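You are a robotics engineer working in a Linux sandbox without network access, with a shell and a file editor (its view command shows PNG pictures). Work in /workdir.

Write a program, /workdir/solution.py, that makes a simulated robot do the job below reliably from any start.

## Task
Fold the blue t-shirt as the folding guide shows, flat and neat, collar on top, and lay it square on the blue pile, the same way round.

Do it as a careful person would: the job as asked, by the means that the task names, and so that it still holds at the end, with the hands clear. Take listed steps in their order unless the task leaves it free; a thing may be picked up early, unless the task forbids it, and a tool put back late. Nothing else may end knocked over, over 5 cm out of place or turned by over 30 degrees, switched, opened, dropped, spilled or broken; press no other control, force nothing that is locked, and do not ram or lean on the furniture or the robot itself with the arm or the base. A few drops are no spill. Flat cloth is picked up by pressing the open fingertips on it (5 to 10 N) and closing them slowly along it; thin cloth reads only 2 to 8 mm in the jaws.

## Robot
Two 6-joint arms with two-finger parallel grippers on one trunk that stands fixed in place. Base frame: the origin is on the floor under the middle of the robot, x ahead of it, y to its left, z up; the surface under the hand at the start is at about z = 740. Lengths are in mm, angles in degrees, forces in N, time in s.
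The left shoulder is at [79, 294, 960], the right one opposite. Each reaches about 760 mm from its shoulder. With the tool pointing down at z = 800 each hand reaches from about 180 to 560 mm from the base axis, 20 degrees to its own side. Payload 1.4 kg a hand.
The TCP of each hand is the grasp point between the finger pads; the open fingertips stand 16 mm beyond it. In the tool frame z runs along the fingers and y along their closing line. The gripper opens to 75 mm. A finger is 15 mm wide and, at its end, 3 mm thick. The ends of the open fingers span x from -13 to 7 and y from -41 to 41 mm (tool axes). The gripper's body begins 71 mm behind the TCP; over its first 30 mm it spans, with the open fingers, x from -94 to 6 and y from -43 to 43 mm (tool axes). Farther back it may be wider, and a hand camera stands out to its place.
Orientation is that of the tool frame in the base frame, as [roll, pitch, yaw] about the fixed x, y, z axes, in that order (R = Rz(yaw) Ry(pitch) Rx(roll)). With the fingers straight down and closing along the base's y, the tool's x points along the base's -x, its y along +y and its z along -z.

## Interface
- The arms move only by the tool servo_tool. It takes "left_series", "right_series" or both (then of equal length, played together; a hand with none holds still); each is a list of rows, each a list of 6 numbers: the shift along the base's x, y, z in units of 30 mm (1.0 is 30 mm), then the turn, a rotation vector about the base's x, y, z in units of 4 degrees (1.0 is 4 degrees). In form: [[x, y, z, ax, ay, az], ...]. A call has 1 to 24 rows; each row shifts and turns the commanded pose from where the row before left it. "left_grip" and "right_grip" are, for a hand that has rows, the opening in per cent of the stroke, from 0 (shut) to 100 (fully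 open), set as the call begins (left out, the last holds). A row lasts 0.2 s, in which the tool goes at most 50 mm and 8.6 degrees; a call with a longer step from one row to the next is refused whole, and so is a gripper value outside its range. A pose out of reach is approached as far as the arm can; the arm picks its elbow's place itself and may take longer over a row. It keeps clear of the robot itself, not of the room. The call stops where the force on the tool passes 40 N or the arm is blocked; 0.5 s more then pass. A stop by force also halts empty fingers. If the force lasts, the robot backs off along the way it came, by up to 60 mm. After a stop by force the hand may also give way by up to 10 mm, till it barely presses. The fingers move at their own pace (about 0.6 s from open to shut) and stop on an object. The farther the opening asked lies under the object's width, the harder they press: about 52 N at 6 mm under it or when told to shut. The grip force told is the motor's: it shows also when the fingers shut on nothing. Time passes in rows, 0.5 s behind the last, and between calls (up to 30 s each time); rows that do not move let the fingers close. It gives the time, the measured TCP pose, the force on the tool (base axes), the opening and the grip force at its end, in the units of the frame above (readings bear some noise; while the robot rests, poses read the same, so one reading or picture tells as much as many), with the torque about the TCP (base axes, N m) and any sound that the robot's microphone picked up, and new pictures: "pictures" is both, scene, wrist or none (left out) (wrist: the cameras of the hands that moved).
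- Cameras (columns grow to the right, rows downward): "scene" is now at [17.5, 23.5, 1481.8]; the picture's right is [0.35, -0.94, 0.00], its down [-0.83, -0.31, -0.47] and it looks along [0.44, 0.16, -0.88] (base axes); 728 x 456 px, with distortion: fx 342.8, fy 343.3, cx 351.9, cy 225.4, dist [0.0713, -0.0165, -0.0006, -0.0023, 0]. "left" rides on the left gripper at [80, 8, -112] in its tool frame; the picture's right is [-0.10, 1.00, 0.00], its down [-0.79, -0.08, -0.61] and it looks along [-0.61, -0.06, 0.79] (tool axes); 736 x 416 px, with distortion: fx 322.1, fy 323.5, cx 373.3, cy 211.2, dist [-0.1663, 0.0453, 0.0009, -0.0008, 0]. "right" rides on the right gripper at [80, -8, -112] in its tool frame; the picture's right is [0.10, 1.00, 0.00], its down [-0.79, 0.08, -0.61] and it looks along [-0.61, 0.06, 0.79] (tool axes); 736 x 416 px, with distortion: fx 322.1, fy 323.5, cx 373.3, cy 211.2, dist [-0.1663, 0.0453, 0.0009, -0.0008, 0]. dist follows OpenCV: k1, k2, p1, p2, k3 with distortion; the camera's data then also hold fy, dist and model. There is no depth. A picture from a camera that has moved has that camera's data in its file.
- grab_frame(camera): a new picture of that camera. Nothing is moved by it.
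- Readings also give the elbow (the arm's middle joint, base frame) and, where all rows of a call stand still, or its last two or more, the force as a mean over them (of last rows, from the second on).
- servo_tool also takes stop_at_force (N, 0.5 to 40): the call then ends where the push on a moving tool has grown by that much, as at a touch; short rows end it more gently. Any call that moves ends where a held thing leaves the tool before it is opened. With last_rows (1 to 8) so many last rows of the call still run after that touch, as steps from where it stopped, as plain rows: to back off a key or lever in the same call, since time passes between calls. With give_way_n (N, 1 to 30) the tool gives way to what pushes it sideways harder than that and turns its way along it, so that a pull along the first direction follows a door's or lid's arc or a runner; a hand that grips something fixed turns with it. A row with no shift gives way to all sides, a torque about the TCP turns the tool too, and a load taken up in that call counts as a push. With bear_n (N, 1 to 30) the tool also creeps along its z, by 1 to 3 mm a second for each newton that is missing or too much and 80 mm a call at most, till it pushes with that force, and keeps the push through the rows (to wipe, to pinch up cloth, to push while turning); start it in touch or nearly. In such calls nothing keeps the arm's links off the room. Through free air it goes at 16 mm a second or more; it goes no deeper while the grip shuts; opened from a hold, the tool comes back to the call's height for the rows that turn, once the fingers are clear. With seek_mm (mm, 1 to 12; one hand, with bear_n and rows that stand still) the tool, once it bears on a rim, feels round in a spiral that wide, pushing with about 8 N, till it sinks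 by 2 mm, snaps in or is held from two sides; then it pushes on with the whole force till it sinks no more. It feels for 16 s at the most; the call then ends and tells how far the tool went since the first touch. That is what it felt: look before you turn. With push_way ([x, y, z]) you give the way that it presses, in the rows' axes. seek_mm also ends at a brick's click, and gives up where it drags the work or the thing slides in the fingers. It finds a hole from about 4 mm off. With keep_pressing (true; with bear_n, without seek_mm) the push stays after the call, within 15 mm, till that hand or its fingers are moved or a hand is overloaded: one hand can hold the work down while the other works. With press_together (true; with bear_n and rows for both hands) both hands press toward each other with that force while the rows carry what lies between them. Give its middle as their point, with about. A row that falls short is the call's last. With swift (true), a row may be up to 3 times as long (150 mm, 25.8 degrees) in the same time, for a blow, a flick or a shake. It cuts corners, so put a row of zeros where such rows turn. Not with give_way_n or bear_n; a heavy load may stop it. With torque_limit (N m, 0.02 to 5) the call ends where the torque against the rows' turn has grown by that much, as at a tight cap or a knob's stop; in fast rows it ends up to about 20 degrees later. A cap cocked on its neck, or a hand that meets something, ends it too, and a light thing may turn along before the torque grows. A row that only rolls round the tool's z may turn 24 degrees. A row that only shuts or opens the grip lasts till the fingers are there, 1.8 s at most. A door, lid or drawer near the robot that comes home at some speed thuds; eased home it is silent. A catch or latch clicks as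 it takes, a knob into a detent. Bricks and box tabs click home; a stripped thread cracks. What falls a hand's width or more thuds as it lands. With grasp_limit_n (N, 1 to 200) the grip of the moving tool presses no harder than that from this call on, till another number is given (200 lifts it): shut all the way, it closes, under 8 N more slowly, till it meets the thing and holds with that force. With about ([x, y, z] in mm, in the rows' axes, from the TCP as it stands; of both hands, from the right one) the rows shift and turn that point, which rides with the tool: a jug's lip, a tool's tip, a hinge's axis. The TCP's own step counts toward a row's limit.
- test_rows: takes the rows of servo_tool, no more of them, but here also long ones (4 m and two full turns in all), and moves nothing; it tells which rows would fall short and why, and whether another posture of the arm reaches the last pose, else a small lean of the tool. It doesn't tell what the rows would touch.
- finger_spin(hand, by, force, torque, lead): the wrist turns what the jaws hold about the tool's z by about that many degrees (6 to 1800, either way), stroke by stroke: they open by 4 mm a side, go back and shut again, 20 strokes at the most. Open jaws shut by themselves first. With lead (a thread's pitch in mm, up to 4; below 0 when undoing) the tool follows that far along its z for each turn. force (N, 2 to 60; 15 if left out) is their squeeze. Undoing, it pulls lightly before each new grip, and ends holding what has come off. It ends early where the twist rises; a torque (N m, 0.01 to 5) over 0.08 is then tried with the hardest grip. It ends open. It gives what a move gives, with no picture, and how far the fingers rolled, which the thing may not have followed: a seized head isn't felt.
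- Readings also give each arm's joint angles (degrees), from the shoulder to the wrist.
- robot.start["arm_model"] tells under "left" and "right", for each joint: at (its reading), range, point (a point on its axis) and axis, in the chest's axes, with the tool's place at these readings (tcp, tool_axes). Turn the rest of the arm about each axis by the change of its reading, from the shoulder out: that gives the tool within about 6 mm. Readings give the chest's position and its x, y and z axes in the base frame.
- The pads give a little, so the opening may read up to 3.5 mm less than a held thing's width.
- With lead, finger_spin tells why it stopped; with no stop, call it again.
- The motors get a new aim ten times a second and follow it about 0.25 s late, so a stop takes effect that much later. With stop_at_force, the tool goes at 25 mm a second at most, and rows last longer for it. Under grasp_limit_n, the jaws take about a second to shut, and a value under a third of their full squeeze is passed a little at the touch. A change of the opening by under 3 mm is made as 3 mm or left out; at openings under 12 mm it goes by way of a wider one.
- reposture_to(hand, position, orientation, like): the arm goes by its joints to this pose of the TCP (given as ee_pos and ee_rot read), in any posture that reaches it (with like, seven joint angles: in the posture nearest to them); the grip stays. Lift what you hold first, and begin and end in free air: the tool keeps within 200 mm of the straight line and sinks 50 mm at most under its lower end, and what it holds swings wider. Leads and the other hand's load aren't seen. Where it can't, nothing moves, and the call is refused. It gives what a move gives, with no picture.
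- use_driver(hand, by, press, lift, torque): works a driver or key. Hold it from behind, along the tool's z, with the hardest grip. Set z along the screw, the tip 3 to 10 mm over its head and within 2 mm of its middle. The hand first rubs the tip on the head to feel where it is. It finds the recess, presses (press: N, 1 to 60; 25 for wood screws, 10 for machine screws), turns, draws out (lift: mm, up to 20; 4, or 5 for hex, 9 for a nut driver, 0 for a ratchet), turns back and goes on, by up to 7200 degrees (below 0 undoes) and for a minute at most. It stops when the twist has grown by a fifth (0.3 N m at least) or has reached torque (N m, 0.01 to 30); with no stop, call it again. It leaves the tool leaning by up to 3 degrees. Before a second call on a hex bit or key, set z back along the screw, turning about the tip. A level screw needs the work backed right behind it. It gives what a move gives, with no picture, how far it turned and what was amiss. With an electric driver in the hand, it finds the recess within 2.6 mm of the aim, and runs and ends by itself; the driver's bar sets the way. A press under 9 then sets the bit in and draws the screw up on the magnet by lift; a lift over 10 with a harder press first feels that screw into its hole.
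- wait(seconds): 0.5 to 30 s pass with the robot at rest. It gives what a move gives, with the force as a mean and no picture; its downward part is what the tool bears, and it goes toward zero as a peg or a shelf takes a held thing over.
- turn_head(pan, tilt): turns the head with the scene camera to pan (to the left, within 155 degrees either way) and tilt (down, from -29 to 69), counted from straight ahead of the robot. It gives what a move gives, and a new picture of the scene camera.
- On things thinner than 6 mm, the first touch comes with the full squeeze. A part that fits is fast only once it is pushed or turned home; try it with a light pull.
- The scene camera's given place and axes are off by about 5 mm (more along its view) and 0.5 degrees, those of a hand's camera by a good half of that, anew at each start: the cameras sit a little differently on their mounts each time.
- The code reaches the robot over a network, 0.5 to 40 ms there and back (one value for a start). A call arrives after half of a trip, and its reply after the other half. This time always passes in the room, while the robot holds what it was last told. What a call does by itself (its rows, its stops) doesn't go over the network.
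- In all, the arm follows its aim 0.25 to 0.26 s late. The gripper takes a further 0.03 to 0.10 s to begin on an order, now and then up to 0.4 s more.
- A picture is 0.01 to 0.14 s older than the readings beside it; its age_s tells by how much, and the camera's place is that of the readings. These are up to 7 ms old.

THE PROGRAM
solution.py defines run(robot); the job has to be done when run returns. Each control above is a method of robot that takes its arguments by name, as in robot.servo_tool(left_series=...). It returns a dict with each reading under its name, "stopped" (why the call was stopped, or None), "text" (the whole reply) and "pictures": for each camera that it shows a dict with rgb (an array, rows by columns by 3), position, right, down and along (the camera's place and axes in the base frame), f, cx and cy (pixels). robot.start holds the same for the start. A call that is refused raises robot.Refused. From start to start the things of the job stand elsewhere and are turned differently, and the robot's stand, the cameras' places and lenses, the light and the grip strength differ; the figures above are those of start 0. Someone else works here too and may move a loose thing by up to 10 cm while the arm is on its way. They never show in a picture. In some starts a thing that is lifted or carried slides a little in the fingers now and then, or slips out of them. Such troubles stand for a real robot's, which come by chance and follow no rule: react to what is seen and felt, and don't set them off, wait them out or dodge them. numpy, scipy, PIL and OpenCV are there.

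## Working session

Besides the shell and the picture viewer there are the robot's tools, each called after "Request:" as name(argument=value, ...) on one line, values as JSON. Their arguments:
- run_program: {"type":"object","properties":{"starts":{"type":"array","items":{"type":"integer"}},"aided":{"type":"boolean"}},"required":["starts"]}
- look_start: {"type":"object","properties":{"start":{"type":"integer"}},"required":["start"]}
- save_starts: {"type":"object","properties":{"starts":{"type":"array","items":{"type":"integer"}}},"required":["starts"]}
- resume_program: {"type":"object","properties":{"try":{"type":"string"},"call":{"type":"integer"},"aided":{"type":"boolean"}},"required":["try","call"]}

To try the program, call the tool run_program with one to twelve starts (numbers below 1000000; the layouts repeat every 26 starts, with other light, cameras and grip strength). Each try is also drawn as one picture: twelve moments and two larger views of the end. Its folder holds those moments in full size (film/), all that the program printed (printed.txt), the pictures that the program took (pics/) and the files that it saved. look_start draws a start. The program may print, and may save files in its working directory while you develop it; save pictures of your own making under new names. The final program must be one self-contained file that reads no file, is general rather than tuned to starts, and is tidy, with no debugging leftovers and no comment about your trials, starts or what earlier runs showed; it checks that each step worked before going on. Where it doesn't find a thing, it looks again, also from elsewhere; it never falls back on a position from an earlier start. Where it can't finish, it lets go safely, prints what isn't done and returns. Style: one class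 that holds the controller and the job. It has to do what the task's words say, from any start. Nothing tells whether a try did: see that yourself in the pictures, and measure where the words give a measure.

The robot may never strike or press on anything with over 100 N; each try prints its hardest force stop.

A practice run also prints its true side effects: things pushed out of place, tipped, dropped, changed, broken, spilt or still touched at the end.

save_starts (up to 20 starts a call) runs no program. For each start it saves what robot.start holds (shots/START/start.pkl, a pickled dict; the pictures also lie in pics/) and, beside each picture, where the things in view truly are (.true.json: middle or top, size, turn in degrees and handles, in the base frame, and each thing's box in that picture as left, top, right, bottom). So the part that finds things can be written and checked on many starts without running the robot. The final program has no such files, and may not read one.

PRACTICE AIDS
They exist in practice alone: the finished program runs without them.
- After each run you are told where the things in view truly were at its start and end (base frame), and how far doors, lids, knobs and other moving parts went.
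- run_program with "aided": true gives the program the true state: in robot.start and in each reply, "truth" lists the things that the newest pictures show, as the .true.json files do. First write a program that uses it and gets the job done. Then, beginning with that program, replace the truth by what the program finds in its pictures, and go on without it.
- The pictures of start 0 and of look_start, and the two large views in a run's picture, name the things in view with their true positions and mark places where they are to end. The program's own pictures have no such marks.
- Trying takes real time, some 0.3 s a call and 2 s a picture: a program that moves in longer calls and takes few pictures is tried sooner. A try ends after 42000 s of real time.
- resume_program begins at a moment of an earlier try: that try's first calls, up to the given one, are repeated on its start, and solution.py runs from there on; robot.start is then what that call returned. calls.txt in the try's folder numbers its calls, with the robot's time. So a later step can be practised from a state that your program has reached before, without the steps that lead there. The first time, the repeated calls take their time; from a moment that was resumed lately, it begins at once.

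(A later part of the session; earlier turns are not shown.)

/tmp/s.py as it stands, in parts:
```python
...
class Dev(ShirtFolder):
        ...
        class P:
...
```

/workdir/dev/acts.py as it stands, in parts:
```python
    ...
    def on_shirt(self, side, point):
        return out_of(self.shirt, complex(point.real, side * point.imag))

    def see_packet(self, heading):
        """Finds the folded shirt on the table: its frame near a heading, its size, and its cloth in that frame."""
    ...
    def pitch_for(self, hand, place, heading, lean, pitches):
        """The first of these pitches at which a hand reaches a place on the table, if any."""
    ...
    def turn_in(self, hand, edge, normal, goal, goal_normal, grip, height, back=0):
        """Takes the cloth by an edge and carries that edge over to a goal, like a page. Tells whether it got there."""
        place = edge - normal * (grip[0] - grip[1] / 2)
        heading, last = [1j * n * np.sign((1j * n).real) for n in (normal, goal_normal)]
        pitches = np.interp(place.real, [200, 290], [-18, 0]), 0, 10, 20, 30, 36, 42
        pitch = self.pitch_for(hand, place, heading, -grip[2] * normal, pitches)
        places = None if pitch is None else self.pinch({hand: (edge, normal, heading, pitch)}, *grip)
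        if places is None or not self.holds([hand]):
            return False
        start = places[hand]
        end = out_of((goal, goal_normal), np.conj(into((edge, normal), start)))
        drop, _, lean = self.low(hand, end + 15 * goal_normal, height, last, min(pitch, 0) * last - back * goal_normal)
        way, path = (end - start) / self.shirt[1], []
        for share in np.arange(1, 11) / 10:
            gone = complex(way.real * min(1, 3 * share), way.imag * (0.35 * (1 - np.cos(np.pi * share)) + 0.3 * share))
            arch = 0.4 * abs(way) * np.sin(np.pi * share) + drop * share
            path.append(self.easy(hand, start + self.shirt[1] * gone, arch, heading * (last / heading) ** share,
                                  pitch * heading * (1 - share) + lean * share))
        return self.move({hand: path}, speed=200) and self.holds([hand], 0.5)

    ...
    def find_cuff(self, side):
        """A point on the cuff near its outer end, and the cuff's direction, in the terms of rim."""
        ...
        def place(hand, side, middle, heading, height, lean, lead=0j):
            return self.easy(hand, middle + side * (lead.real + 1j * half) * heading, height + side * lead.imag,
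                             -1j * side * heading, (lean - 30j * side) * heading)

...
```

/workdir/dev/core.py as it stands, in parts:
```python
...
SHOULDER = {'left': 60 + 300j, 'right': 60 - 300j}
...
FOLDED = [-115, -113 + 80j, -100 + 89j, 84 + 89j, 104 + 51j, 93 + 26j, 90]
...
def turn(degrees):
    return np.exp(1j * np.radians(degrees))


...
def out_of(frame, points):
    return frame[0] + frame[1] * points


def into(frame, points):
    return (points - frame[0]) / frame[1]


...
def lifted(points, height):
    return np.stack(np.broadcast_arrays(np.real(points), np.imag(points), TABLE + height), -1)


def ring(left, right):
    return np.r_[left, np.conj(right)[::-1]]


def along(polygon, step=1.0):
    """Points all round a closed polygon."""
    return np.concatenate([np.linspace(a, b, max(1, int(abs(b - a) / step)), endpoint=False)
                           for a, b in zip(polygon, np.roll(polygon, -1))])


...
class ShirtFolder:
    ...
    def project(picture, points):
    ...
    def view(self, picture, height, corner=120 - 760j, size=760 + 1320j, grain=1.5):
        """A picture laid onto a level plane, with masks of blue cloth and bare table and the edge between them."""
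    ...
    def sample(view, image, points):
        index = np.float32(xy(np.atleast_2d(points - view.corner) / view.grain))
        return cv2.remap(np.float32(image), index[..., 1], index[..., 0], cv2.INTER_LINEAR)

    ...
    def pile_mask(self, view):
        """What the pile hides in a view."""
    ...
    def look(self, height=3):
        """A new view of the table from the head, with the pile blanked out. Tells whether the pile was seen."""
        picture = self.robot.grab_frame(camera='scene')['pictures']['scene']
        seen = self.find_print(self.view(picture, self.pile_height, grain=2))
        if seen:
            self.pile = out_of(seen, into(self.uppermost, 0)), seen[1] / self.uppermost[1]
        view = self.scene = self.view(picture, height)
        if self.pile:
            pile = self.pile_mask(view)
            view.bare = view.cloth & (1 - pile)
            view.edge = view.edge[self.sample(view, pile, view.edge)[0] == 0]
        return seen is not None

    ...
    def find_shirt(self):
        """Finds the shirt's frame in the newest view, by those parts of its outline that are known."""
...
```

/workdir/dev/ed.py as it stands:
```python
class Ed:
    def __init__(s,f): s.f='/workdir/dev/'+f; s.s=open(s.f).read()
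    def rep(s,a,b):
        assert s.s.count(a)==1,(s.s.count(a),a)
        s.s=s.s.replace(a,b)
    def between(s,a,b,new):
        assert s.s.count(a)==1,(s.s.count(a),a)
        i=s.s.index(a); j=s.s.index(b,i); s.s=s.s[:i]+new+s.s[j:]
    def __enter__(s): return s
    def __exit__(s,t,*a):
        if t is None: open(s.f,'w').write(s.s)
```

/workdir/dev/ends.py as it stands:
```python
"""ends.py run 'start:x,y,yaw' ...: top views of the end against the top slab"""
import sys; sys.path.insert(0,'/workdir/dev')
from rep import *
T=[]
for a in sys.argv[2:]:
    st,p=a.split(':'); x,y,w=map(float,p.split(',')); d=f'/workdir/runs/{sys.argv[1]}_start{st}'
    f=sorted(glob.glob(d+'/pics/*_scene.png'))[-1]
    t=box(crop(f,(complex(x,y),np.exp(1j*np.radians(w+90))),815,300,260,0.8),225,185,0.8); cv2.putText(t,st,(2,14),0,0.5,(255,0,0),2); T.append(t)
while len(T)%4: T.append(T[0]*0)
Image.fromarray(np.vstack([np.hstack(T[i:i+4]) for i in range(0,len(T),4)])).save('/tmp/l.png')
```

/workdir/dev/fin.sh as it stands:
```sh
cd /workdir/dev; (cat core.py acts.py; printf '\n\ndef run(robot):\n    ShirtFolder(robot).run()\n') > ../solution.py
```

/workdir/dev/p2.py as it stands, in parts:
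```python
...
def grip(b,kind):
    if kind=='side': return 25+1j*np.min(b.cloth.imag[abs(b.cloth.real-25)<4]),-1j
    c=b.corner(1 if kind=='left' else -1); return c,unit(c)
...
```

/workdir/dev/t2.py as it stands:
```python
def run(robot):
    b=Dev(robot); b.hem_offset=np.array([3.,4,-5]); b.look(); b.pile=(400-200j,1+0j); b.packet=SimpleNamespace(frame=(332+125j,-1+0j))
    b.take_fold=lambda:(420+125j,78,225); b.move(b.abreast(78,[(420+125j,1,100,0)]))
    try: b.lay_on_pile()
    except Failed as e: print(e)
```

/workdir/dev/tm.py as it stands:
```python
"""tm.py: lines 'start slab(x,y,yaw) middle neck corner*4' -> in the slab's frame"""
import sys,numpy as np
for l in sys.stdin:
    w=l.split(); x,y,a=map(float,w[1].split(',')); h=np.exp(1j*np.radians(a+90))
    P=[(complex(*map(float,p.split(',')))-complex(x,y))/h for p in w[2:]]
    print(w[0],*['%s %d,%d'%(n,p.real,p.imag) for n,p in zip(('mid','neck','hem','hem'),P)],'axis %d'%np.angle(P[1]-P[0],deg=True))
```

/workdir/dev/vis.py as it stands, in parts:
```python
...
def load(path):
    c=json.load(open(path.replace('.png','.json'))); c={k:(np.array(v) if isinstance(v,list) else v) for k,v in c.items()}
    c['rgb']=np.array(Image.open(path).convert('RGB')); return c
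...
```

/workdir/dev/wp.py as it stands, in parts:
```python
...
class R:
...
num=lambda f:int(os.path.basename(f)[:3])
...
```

```bash
cd /workdir/dev; cat > /tmp/r121.txt <<'E'
1033 317,-516,-119 301,-511 402,-570 396,-524 366,-573
1037 381,-414,-69 365,-423 477,-374 443,-382 443,-436
1017 317,-203,-85 291,-210 415,-194 362,-183 346,-244
1018 446,-310,-71 444,-319 547,-281 523,-239 546,-324
1020 477,-486,-100 453,-479 579,-499 524,-473 516,-537
1021 380,-366,-107 364,-367 480,-395 471,-347 431,-429
1022 395,-470,-128 384,-463 479,-537 491,-473 426,-542
1023 333,-350,-99 322,-346 437,-370 408,-293 389,-388
1024 310,-374,-95 288,-376 411,-383 380,-340 362,-430
1025 407,-326,-91 392,-322 509,-334 481,-274 478,-380
1026 425,-348,-93 408,-349 525,-357 507,-334 480,-400
E
python3 tm.py < /tmp/r121.txt; python3 ends.py 121 $(awk '{print $1":"$2}' /tmp/r121.txt); ls ../runs/121_start1019/pics | grep png | tr '\n' ' '; ls -d ../runs/*_start* | awk -F start '{if ($2%26==5) print $0}' | tr '\n' ' '
```

```text
1033 mid -16,-3 neck 100,-6 hem 72,31 hem 70,-26 axis -1
1037 mid -18,-2 neck 103,2 hem 69,7 hem 49,-42 axis 2
1017 mid -26,-4 neck 98,0 hem 46,16 hem 25,-43 axis 2
1018 mid -4,-7 neck 104,-5 hem 95,42 hem 89,-45 axis 1
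1020 mid -24,2 neck 102,4 hem 44,20 hem 47,-43 axis 0
1021 mid -15,-5 neck 104,1 hem 81,44 hem 67,-45 axis 3
1022 mid -12,-1 neck 107,-1 hem 77,56 hem 68,-37 axis 0
1023 mid -11,2 neck 105,-3 hem 65,68 hem 61,-28 axis -2
1024 mid -21,-3 neck 101,0 hem 66,39 hem 56,-51 axis 1
1025 mid -15,3 neck 102,-6 hem 73,53 hem 71,-52 axis -4
1026 mid -16,-1 neck 100,-3 hem 81,18 hem 57,-49 axis 0
000_left.png 000_right.png 000_scene.png 002_scene.png 003_scene.png 014_scene.png 015_left.png 031_scene.png 032_left.png 044_scene.png 052_scene.png 053_right.png 070_scene.png 071_right.png 087_scene.png 088_right.png 106_scene.png 107_right.png 116_scene.png 117_right.png 140_scene.png ../runs/063_start733 ../runs/070_start785 ../runs/073_start863 ../runs/083_start915 ../runs/105_start941 ../runs/110_start941 ../runs/111_start967 ../runs/113_start785 ../runs/117_start993 ../runs/118_start993 ../runs/121_start1019 
```

View /tmp/l.png

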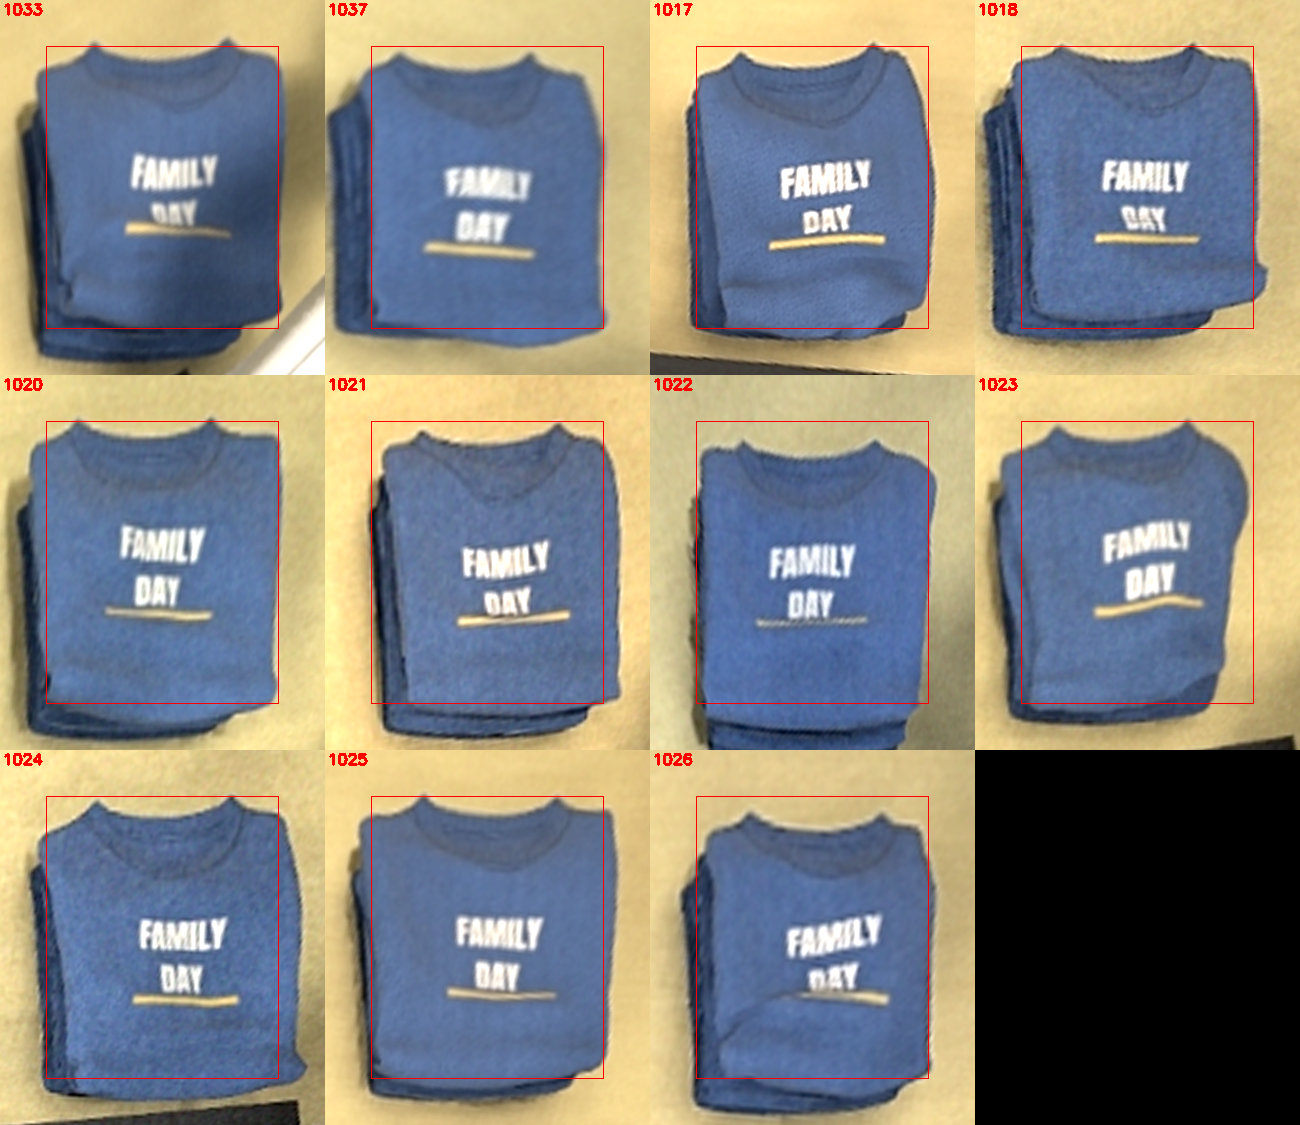

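View /workdir/runs/121_start1019/film.png

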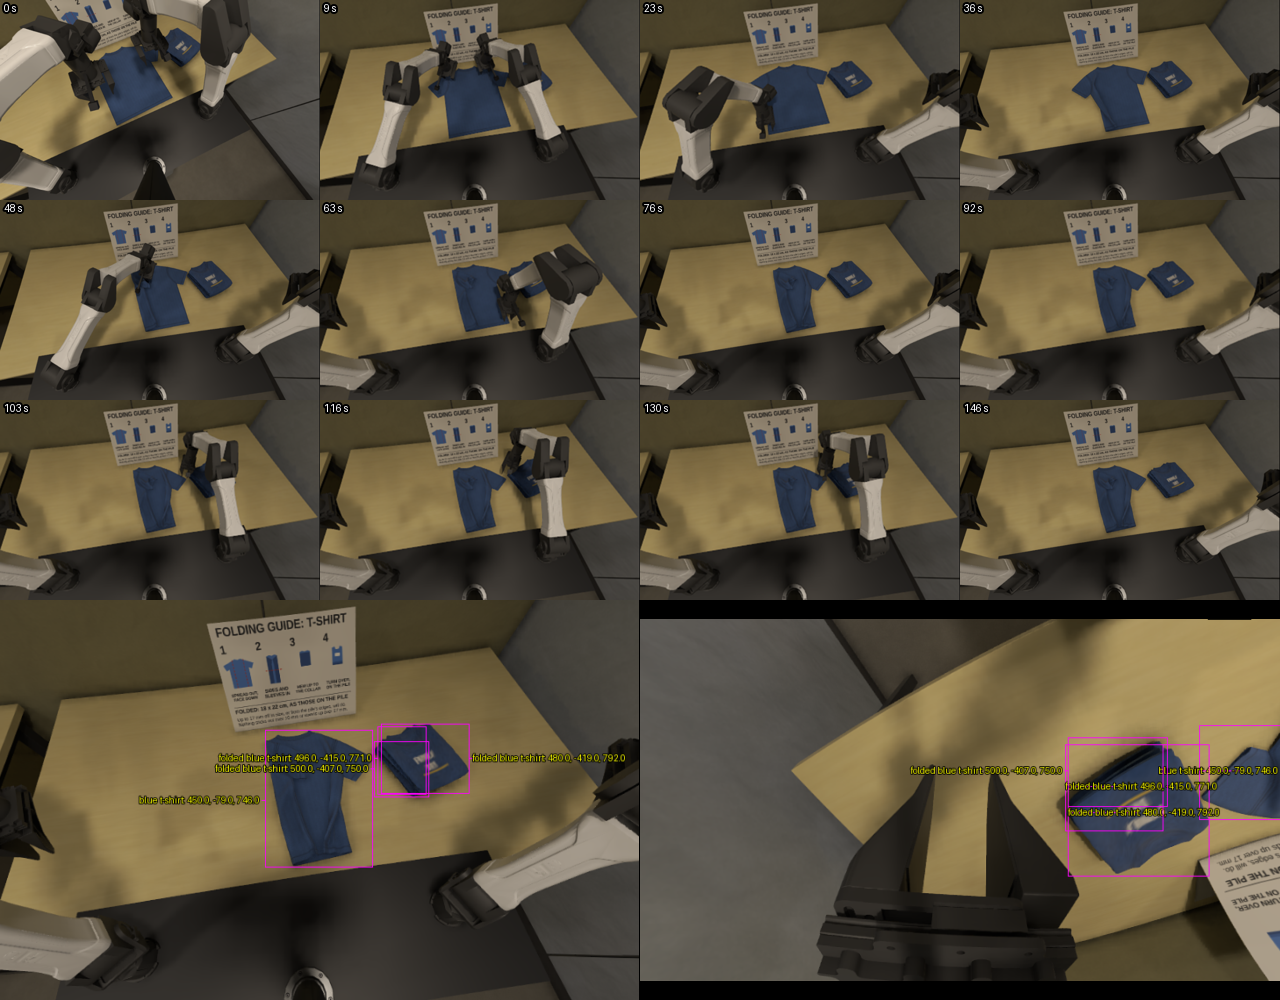

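```bash
cd /workdir/runs/121_start1019; sed -n 58,120p calls.txt | cut -c1-150 | awk 'NR%1==0' | head -34; python3 - <<'E'
from PIL import Image
ims=[Image.open(f'pics/{n}_right.png') for n in ('071','088','107','117')]
w,h=ims[0].size; M=Image.new('RGB',(2*w,2*h))
for i,m in enumerate(ims): M.paste(m,(i%2*w,i//2*h))
M.save('/tmp/l.png')
E
cat > /tmp/v.py <<'E'
import sys; sys.path.insert(0,'/workdir/dev')
from wp import S,R,load,np
import cv2,glob
out=[]
for d,ns in (('121_start1019',(3,14,52,70,87,106,116,140)),):
    r=R(); f=S.ShirtFolder(r)
    for n in ns:
        r.pic=p=load(f'/workdir/runs/{d}/pics/{n:03d}_scene.png')
        if n>14: f.halves[1]=None
        if n>52: f.halves[-1]=None
        f.look(); f.find_shirt(); e,run=f.find_cuff(-1); E=f.on_shirt(-1,e)
        gap=abs(S.along(S.out_of(f.pile,S.ring(S.FOLDED,S.FOLDED)))-E).min()
        print(n,np.round(f.shirt[0]),np.round(e),round(np.angle(run,deg=True)),np.round(E),round(abs(E-S.SHOULDER['right'])),round(gap))
        grid=(640-np.arange(0,240,.7))[:,None]+1j*(-160-np.arange(0,240,.7))
        c,rr=S.ShirtFolder.project(p,S.lifted(grid,3)); im=cv2.remap(p['rgb'],c,rr,cv2.INTER_CUBIC); im=np.uint8(255*(im/255)**0.6)
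        px=lambda z:(int((-160-z.imag)/.7),int((640-z.real)/.7))
        for z in f.scene.edge: cv2.circle(im,px(z),0,(0,255,0))
        cv2.circle(im,px(E),3,(255,0,0)); out.append(im)
cv2.imwrite('/tmp/v.png',np.vstack([np.hstack(out[:4]),np.hstack(out[4:])])[...,::-1])
E
python3 /tmp/v.py
```

```text
58 76.0 s servo_tool
59 76.0 s grab_frame
60 79.6 s servo_tool
61 80.4 s servo_tool
62 81.5 s servo_tool
63 82.2 s servo_tool
64 82.9 s servo_tool
65 83.6 s servo_tool
66 84.3 s servo_tool
67 85.1 s servo_tool
68 85.8 s servo_tool
69 87.0 s servo_tool
70 87.9 s servo_tool
71 89.0 s servo_tool
72 92.3 s servo_tool
73 92.3 s grab_frame
74 95.8 s servo_tool
75 96.8 s servo_tool
76 97.5 s servo_tool
77 98.2 s servo_tool
78 99.3 s servo_tool
79 100.0 s servo_tool
80 100.8 s servo_tool
81 101.5 s servo_tool
82 102.2 s servo_tool
83 102.9 s servo_tool
84 103.6 s servo_tool
85 104.8 s servo_tool
86 105.7 s servo_tool
87 106.8 s servo_tool
88 110.2 s servo_tool
89 110.2 s grab_frame
90 113.7 s servo_tool
91 114.8 s servo_tool
3 (209-67j) (315+247j) -148 (538-296j) 478 3
14 (228-65j) (306+239j) -145 (545-289j) 485 12
52 (226-66j) (306+241j) -146 (545-288j) 486 14
70 (219-62j) (272+210j) -134 (499-261j) 441 43
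87 (219-62j) (305+230j) -152 (532-280j) 472 23
106 (219-62j) (313+240j) -144 (541-289j) 481 22
116 (219-62j) (310+234j) -153 (538-284j) 478 24
140 (219-62j) (308+230j) -159 (535-280j) 476 27
```

View /tmp/l.png

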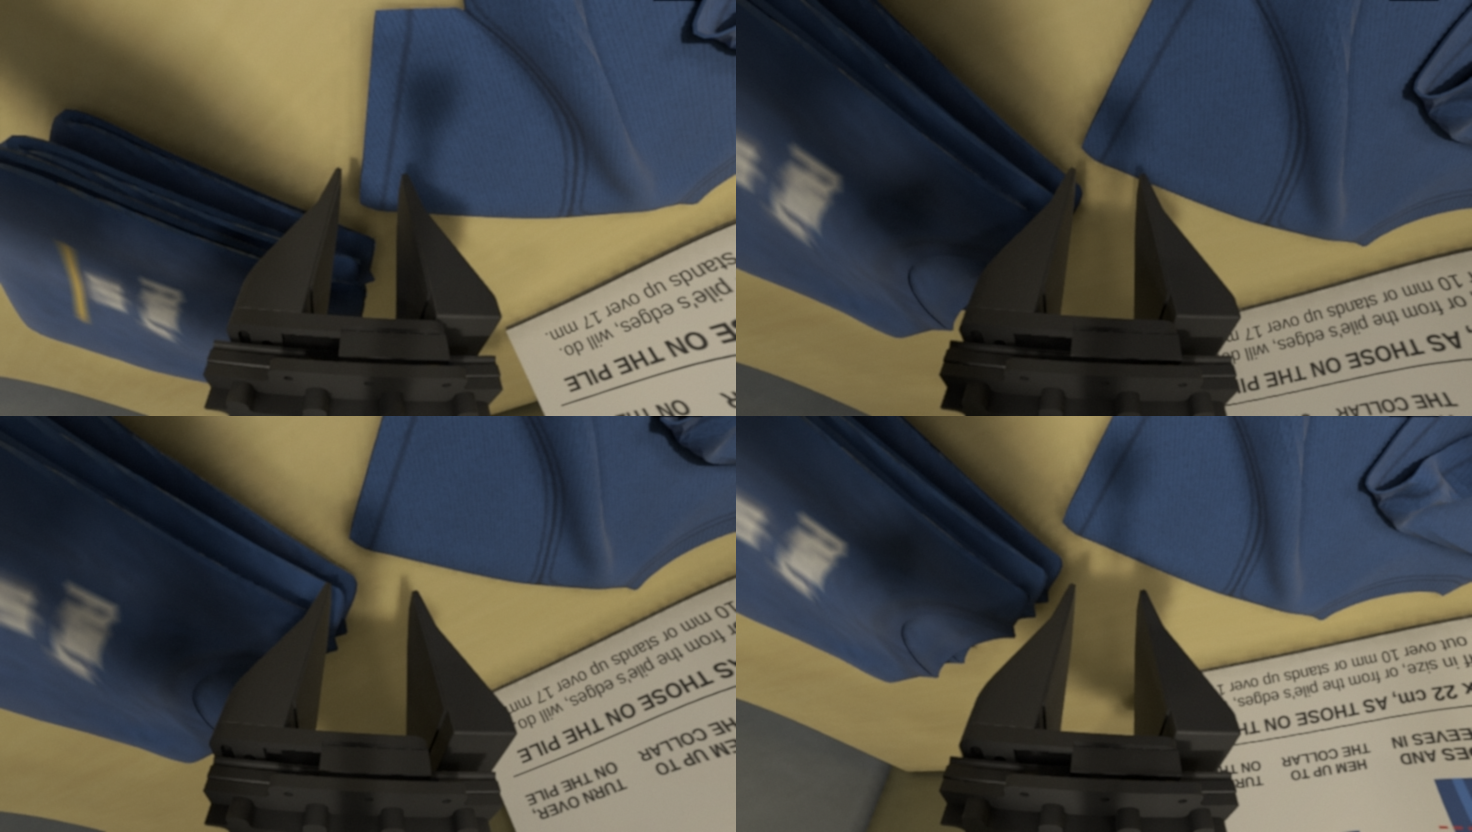

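View /tmp/v.png

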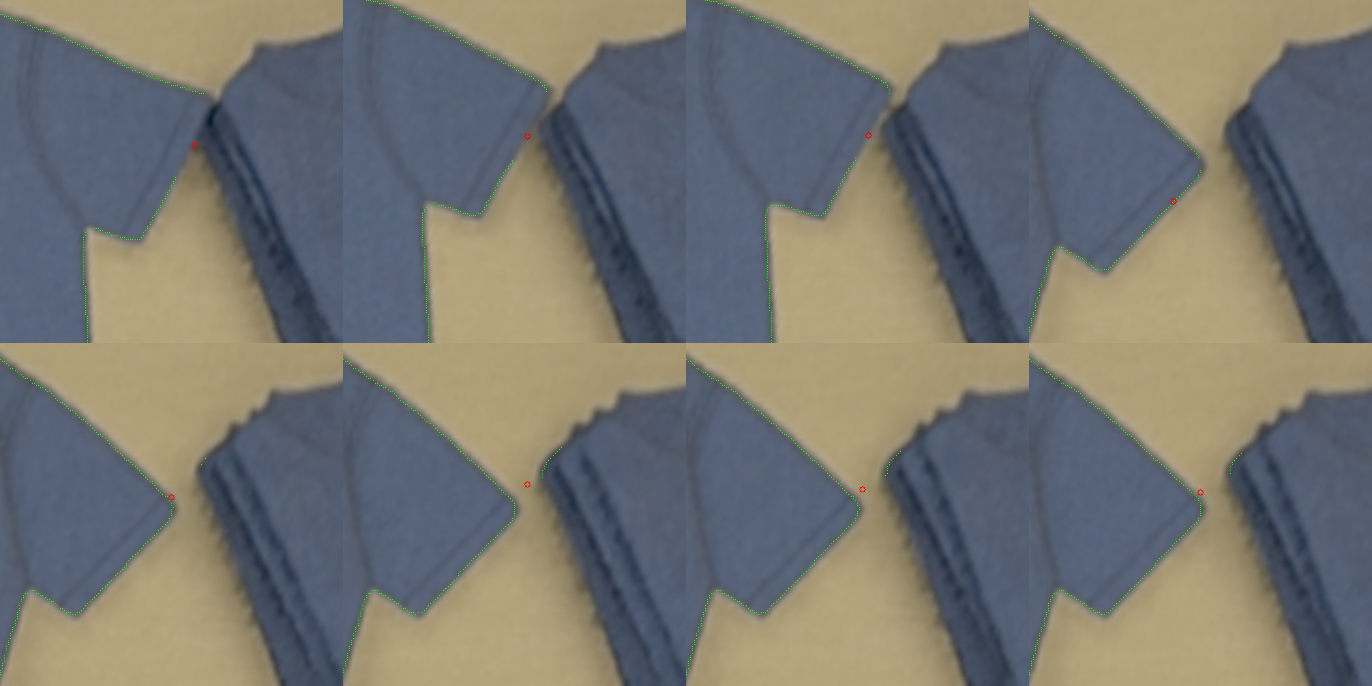

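```bash
cd /workdir/dev; cat > cl.py <<'E'
"""cl.py dirs: the pile's nearness to the right sleeve's pinch"""
import sys,glob; sys.path.insert(0,'/workdir/dev')
from wp import S,R,num,load,np
def one(d):
  try:
    r=R(); f=S.ShirtFolder(r)
    Ls=sorted(map(num,glob.glob(d+'/pics/*_left.png')))[1:]; Rs=sorted(map(num,glob.glob(d+'/pics/*_right.png')))[1:]
    both=min(set(Ls)&set(Rs),default=999); Rs=[n for n in Rs if n<both]
    F=sorted(glob.glob(d+'/pics/*_scene.png')); before=lambda n:[p for p in F if num(p)<n][-1]
    r.pic=load(before(Ls[0])); f.look(); f.find_shirt(); f.halves[1]=None
    r.pic=load(before(Rs[0])); f.look(); f.find_shirt(); f.halves[-1]=None
    r.pic=load(before(Rs[1])); f.look(); f.find_shirt(); P=f.pile
    e,run=f.find_cuff(-1); E=f.on_shirt(-1,e)
    skew=S.turn(np.interp(abs(E-S.SHOULDER['right']),[520,620],[0,-45]))
    n=f.on_shirt(-1,-1j*run*skew)-f.shirt[0]; h=1j*n*np.sign((1j*n).real)
    pitch=f.pitch_for('right',E,h,0j,(0,10,20,30,36,42))
    p=S.into((E,h),S.along(S.out_of(P,S.ring(S.FOLDED,S.FOLDED))))
    q=p[(p.real>0)&(p.real<85)]
    r.pic=load([x for x in F if num(x)>Rs[1]][1]); f.look()
    return int(d.split('start')[1])%26,d[8:],pitch,int(abs(q.imag).min(initial=999)),int(abs(p).min()),int(p.real[abs(p.imag)<45].min(initial=999)),len(Rs),int(abs(P[0]-f.pile[0]))
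  except Exception as e: return None
if __name__=='__main__':
    from multiprocessing import Pool
    res=[x for x in Pool(4).map(one,sys.argv[1:]) if x]
    import collections
    print(len(res),sorted(collections.Counter((x[2],x[6]) for x in res).items(),key=str))
    print('layout run pitch lateral gap ahead pinches moved')
    for x in sorted(res):
        if x[3]<60 or x[4]<50: print(*x)
E
python3 cl.py ../runs/{083,101,105,108,111,114,117,119,121}_start* ../runs/{110_start941,113_start785}
```

```text
109 [((0, 2), 62), ((0, 3), 6), ((0, 5), 1), ((10, 2), 16), ((10, 3), 3), ((20, 2), 15), ((30, 2), 5), ((30, 3), 1)]
layout run pitch lateral gap ahead pinches moved
4 108_start966 0 55 64 999 2 0
4 108_start992 0 56 68 999 2 0
5 083_start915 0 0 61 49 2 1
5 105_start941 0 0 48 33 3 5
5 110_start941 0 0 46 31 3 4
5 111_start967 0 0 52 38 3 6
5 117_start993 0 0 64 52 2 1
5 121_start1019 0 0 43 29 5 12
11 083_start921 0 56 59 999 2 0
11 108_start947 0 52 60 999 2 0
11 114_start973 0 55 64 999 2 0
11 117_start999 0 56 60 999 2 0
11 121_start1025 0 56 64 999 2 0
```

```bash
cd /workdir/dev; cat > /tmp/e.py <<'E'
from ed import Ed
with Ed('acts.py') as e:
    e.rep("""        pitch = self.pitch_for(hand, place, heading, -grip[2] * normal, pitches)
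""","""        pile = into((place, heading), along(out_of(self.pile, ring(FOLDED, FOLDED))))
        if place.real > 290 and np.any((abs(pile.real - 30) < 30) & (abs(pile.imag) < 45)):
            pitches = pitches[3:]                   # the fingers widen forward: lean them back from the pile
        pitch = self.pitch_for(hand, place, heading, -grip[2] * normal, pitches)
""")
with Ed('core.py') as e:
    e.rep("""            pile = self.pile_mask(view)
            view.bare = view.cloth & (1 - pile)
            view.edge = view.edge[self.sample(view, pile, view.edge)[0] == 0]
""","""            view.bare = view.cloth & (1 - self.pile_mask(view))
            _, labels, stats, _ = cv2.connectedComponentsWithStats(view.bare)
            large = view.bare & (stats[labels, cv2.CC_STAT_AREA] > 400)     # no mere corner that juts out of the pile
            view.edge = view.edge[self.sample(view, large, view.edge)[0] > 0.5]
""")
E
grep -q "lean them back" acts.py || PYTHONPATH=. python3 /tmp/e.py; python3 /tmp/v.py; python3 cl.py ../runs/{083,105,111,117,121}_start* | head -9; python3 ly.py ../runs/121_start* ../runs/119_start* | cut -c1-130; ls ../runs/121_start1023/pics | grep png | tr '\n' ' '; sed -n 1,12p ul.py | cut -c1-160
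```

```text
3 (209-67j) (315+247j) -148 (538-296j) 478 3
14 (228-65j) (306+239j) -145 (545-289j) 485 12
52 (226-66j) (306+241j) -146 (545-288j) 486 14
70 (219-62j) (272+210j) -134 (499-261j) 441 43
87 (219-62j) (271+209j) -134 (497-260j) 439 52
106 (219-62j) (271+209j) -134 (498-261j) 440 56
116 (219-62j) (271+209j) -134 (497-260j) 439 54
140 (219-62j) (271+209j) -134 (498-261j) 440 53
60 [((0, 2), 36), ((0, 3), 3), ((0, 5), 1), ((10, 2), 5), ((10, 3), 1), ((20, 2), 9), ((30, 2), 4), ((30, 3), 1)]
layout run pitch lateral gap ahead pinches moved
5 083_start915 0 0 61 49 2 1
5 105_start941 0 0 48 33 3 5
5 111_start967 0 0 52 38 3 6
5 117_start993 0 0 64 52 2 1
5 121_start1019 0 0 43 29 5 12
11 083_start921 0 56 59 999 2 0
11 117_start999 0 56 60 999 2 0
19_/014 429   6 sl -2 neck -8, -2 |  26, -3, -9 | end   7,  3,  2 w 206 R -101 up -9
21_/021 369   5 sl -1 neck -4, -1 |   7,-15, -7 | end   0, -1,  2 w 188 R -95 up -9
19_/005 332  -3 sl -7 neck  0,  0 |   4, -7, -5 | end   0, -3, -4 w 187 R -87 up -2
21_/018 406   1 sl  5 neck -4, -3 |  13,-15, -4 | end   1, -6, -1 w 194 R -101 up -10
21_/022 399  12 sl -4 neck  2,  0 |   9, -5, -3 | end   3, -5, -1 w 193 R -88 up -2
19_/010 478  14 sl  0 neck -1, -2 |   5, -8, -3 | end  -1, -3,  1 w 199 R -95 up -13
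21_/023 328   2 sl  7 neck  9, -1 |   2,-15, -2 | end   0, -2,  2 w 196 R -77 up -9
19_/012 339  -9 sl  0 neck-11,  1 |  12, -9, -2 | end  -2, -3, -4 w 194 R -90 up -11
19_/006 434  17 sl  5 neck  7,  0 |  13, -6, -1 | end  -2, -8, -1 w 187 R -93 up -17
21_/017 319   6 sl 12 neck  1, -3 |  10, -6,  0 | end  -4, -3,  3 w 187 R -93 up -9
21_/024 313  -8 sl -4 neck  6,  0 |   6, -7,  0 | end   0,  2,  2 w 195 R -97 up -10
21_/025 392  -1 sl  3 neck  8,  0 |   6, -7,  0 | end   0, -2,  0 w 199 R -93 up -10
21_/026 395   7 sl  4 neck -2, -2 |   7,  0,  0 | end  -3, -3, -1 w 182 R -86 up -25
19_/009 376  11 sl  1 neck -3,  0 |   4,  0,  0 | end  -1, -4, -2 w 191 R -92 up -6
21_/033 340   3 sl -1 neck -3,  0 |  11, -5,  1 | end   0, -3,  3 w 197 R -95 up -13
19_/011 322  -3 sl -3 neck  4, -1 |   6,  2,  1 | end   1, -2, -1 w 188 R -89 up -4
21_/037 316  -3 sl  0 neck -8, -2 |   3, 11,  2 | end  -1,  1, -1 w 181 R -87 up 2
19_/008 303  -2 sl -1 neck  8,  0 |   7,  4,  3 | end  -1, -1, -2 w 199 R -87 up -16
19_/015 432   8 sl -3 neck -1, -3 |   5,  3,  3 | end   0,  2,  0 w 187 R -88 up -2
21_/020 446  11 sl -5 neck  0, -2 |  11,  3,  4 | end   2, -1, -1 w 197 R -89 up -2
19_/016 442  17 sl -3 neck -6, -2 |  12, 17,  7 | end   0,  3, -1 w 192 R -81 up 10
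19_/013 315   2 sl  5 neck  0,  0 |   8, 14, 10 | end   0,  3, -2 w 182 R -77 up -2
000_left.png 000_right.png 000_scene.png 002_scene.png 003_scene.png 016_scene.png 029_scene.png 040_scene.png 041_left.png 057_scene.png 058_left.png 069_scene.png 077_scene.png 078_right.png 096_scene.png 097_right.png 106_scene.png 114_scene.png 115_left.png 115_right.png 125_scene.png 127_scene.png 131_scene.png 141_scene.png 150_scene.png 157_scene.png 163_scene.png 166_scene.png 167_scene.png 168_left.png 168_right.png 187_scene.png 189_scene.png 191_scene.png 193_scene.png 195_scene.png 199_scene.png 200_scene.png 219_scene.png """ul.py dirs: what an un-aided run saw while laying"""
import sys,glob,os,importlib.util
from rep import *
from types import SimpleNamespace as NS
sp=importlib.util.spec_from_file_location('sol','/workdir/solution.py'); m=importlib.util.module_from_spec(sp); sp.loader.exec_module(m)
rows=[]
for d in sys.argv[1:]:
    s=m.ShirtFolder.__new__(m.ShirtFolder); s.pile=None; s.pile_height=60; s.uppermost=0j,1
    num=lambda f:int(os.path.basename(f)[:3])
    n=max(map(num,glob.glob(d+'/pics/*_left.png'))); F=sorted(glob.glob(d+'/pics/*_scene.png')); cur=[None]
    s.robot=NS(grab_frame=lambda camera:{'pictures':{'scene':load(cur[0])}})
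    cur[0]=[f for f in F if num(f)<n][-1]; s.look(); P=s.pile; bare=s.view(s.scene.picture,65).edge; out=[]; T=[]
```

```bash
cd /workdir/dev; sh mk.sh t2.py && python3 fake.py 24 /workdir/runs/075_start758/pics/003_scene.png 2>&1 | tail -2; sh fin.sh; awk 'length>120' ../solution.py | wc -l; cp acts.py acts_v25.py; cp core.py core_v25.py; diff ../solution.py ../runs/121_start1019/solution.py | grep -c '^<'; cat > /tmp/v2.py <<'E'
import sys; sys.path.insert(0,'/workdir/dev')
from wp import S,R,load,np,num
import cv2,glob
rows=[]
for d in sys.argv[1:]:
    r=R(); f=S.ShirtFolder(r)
    n=max(map(num,glob.glob(d+'/pics/*_left.png'))); F=sorted(glob.glob(d+'/pics/*_scene.png'))
    p0=[p for p in F if num(p)<n][-1]; r.pic=load(p0); f.look(); f.see_packet(-1); P=f.pile; G=[p for p in F if num(p)>n]
    k=[i for i in range(1,len(G)) if num(G[i])==num(G[i-1])+1][0]
    def top(p,fr,h):
        grid=S.out_of(fr,(160-np.arange(0,320,1.))[:,None]+1j*(140-np.arange(0,280,1.)))
        p=load(p); c,rr=f.project(p,S.lifted(grid,h)); im=cv2.remap(p['rgb'],c,rr,cv2.INTER_CUBIC); im=np.uint8(255*(im/255)**0.6)
        cv2.rectangle(im,(140-94,160-114),(140+94,160+114),(255,0,0)); return im
    rows.append(np.hstack([top(p0,f.packet.frame,10),top(p0,P,62),top(G[0],P,68),top(G[k-2],P,68),top(G[k],P,68)]))
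cv2.imwrite('/tmp/v.png',np.vstack(rows)[...,::-1])
E
python3 /tmp/v2.py ../runs/121_start{1023,1026,1017} ../runs/119_start1006
```

```text
the shirt did not come to lie square on the pile
time 26.999999999999993
0
7
```

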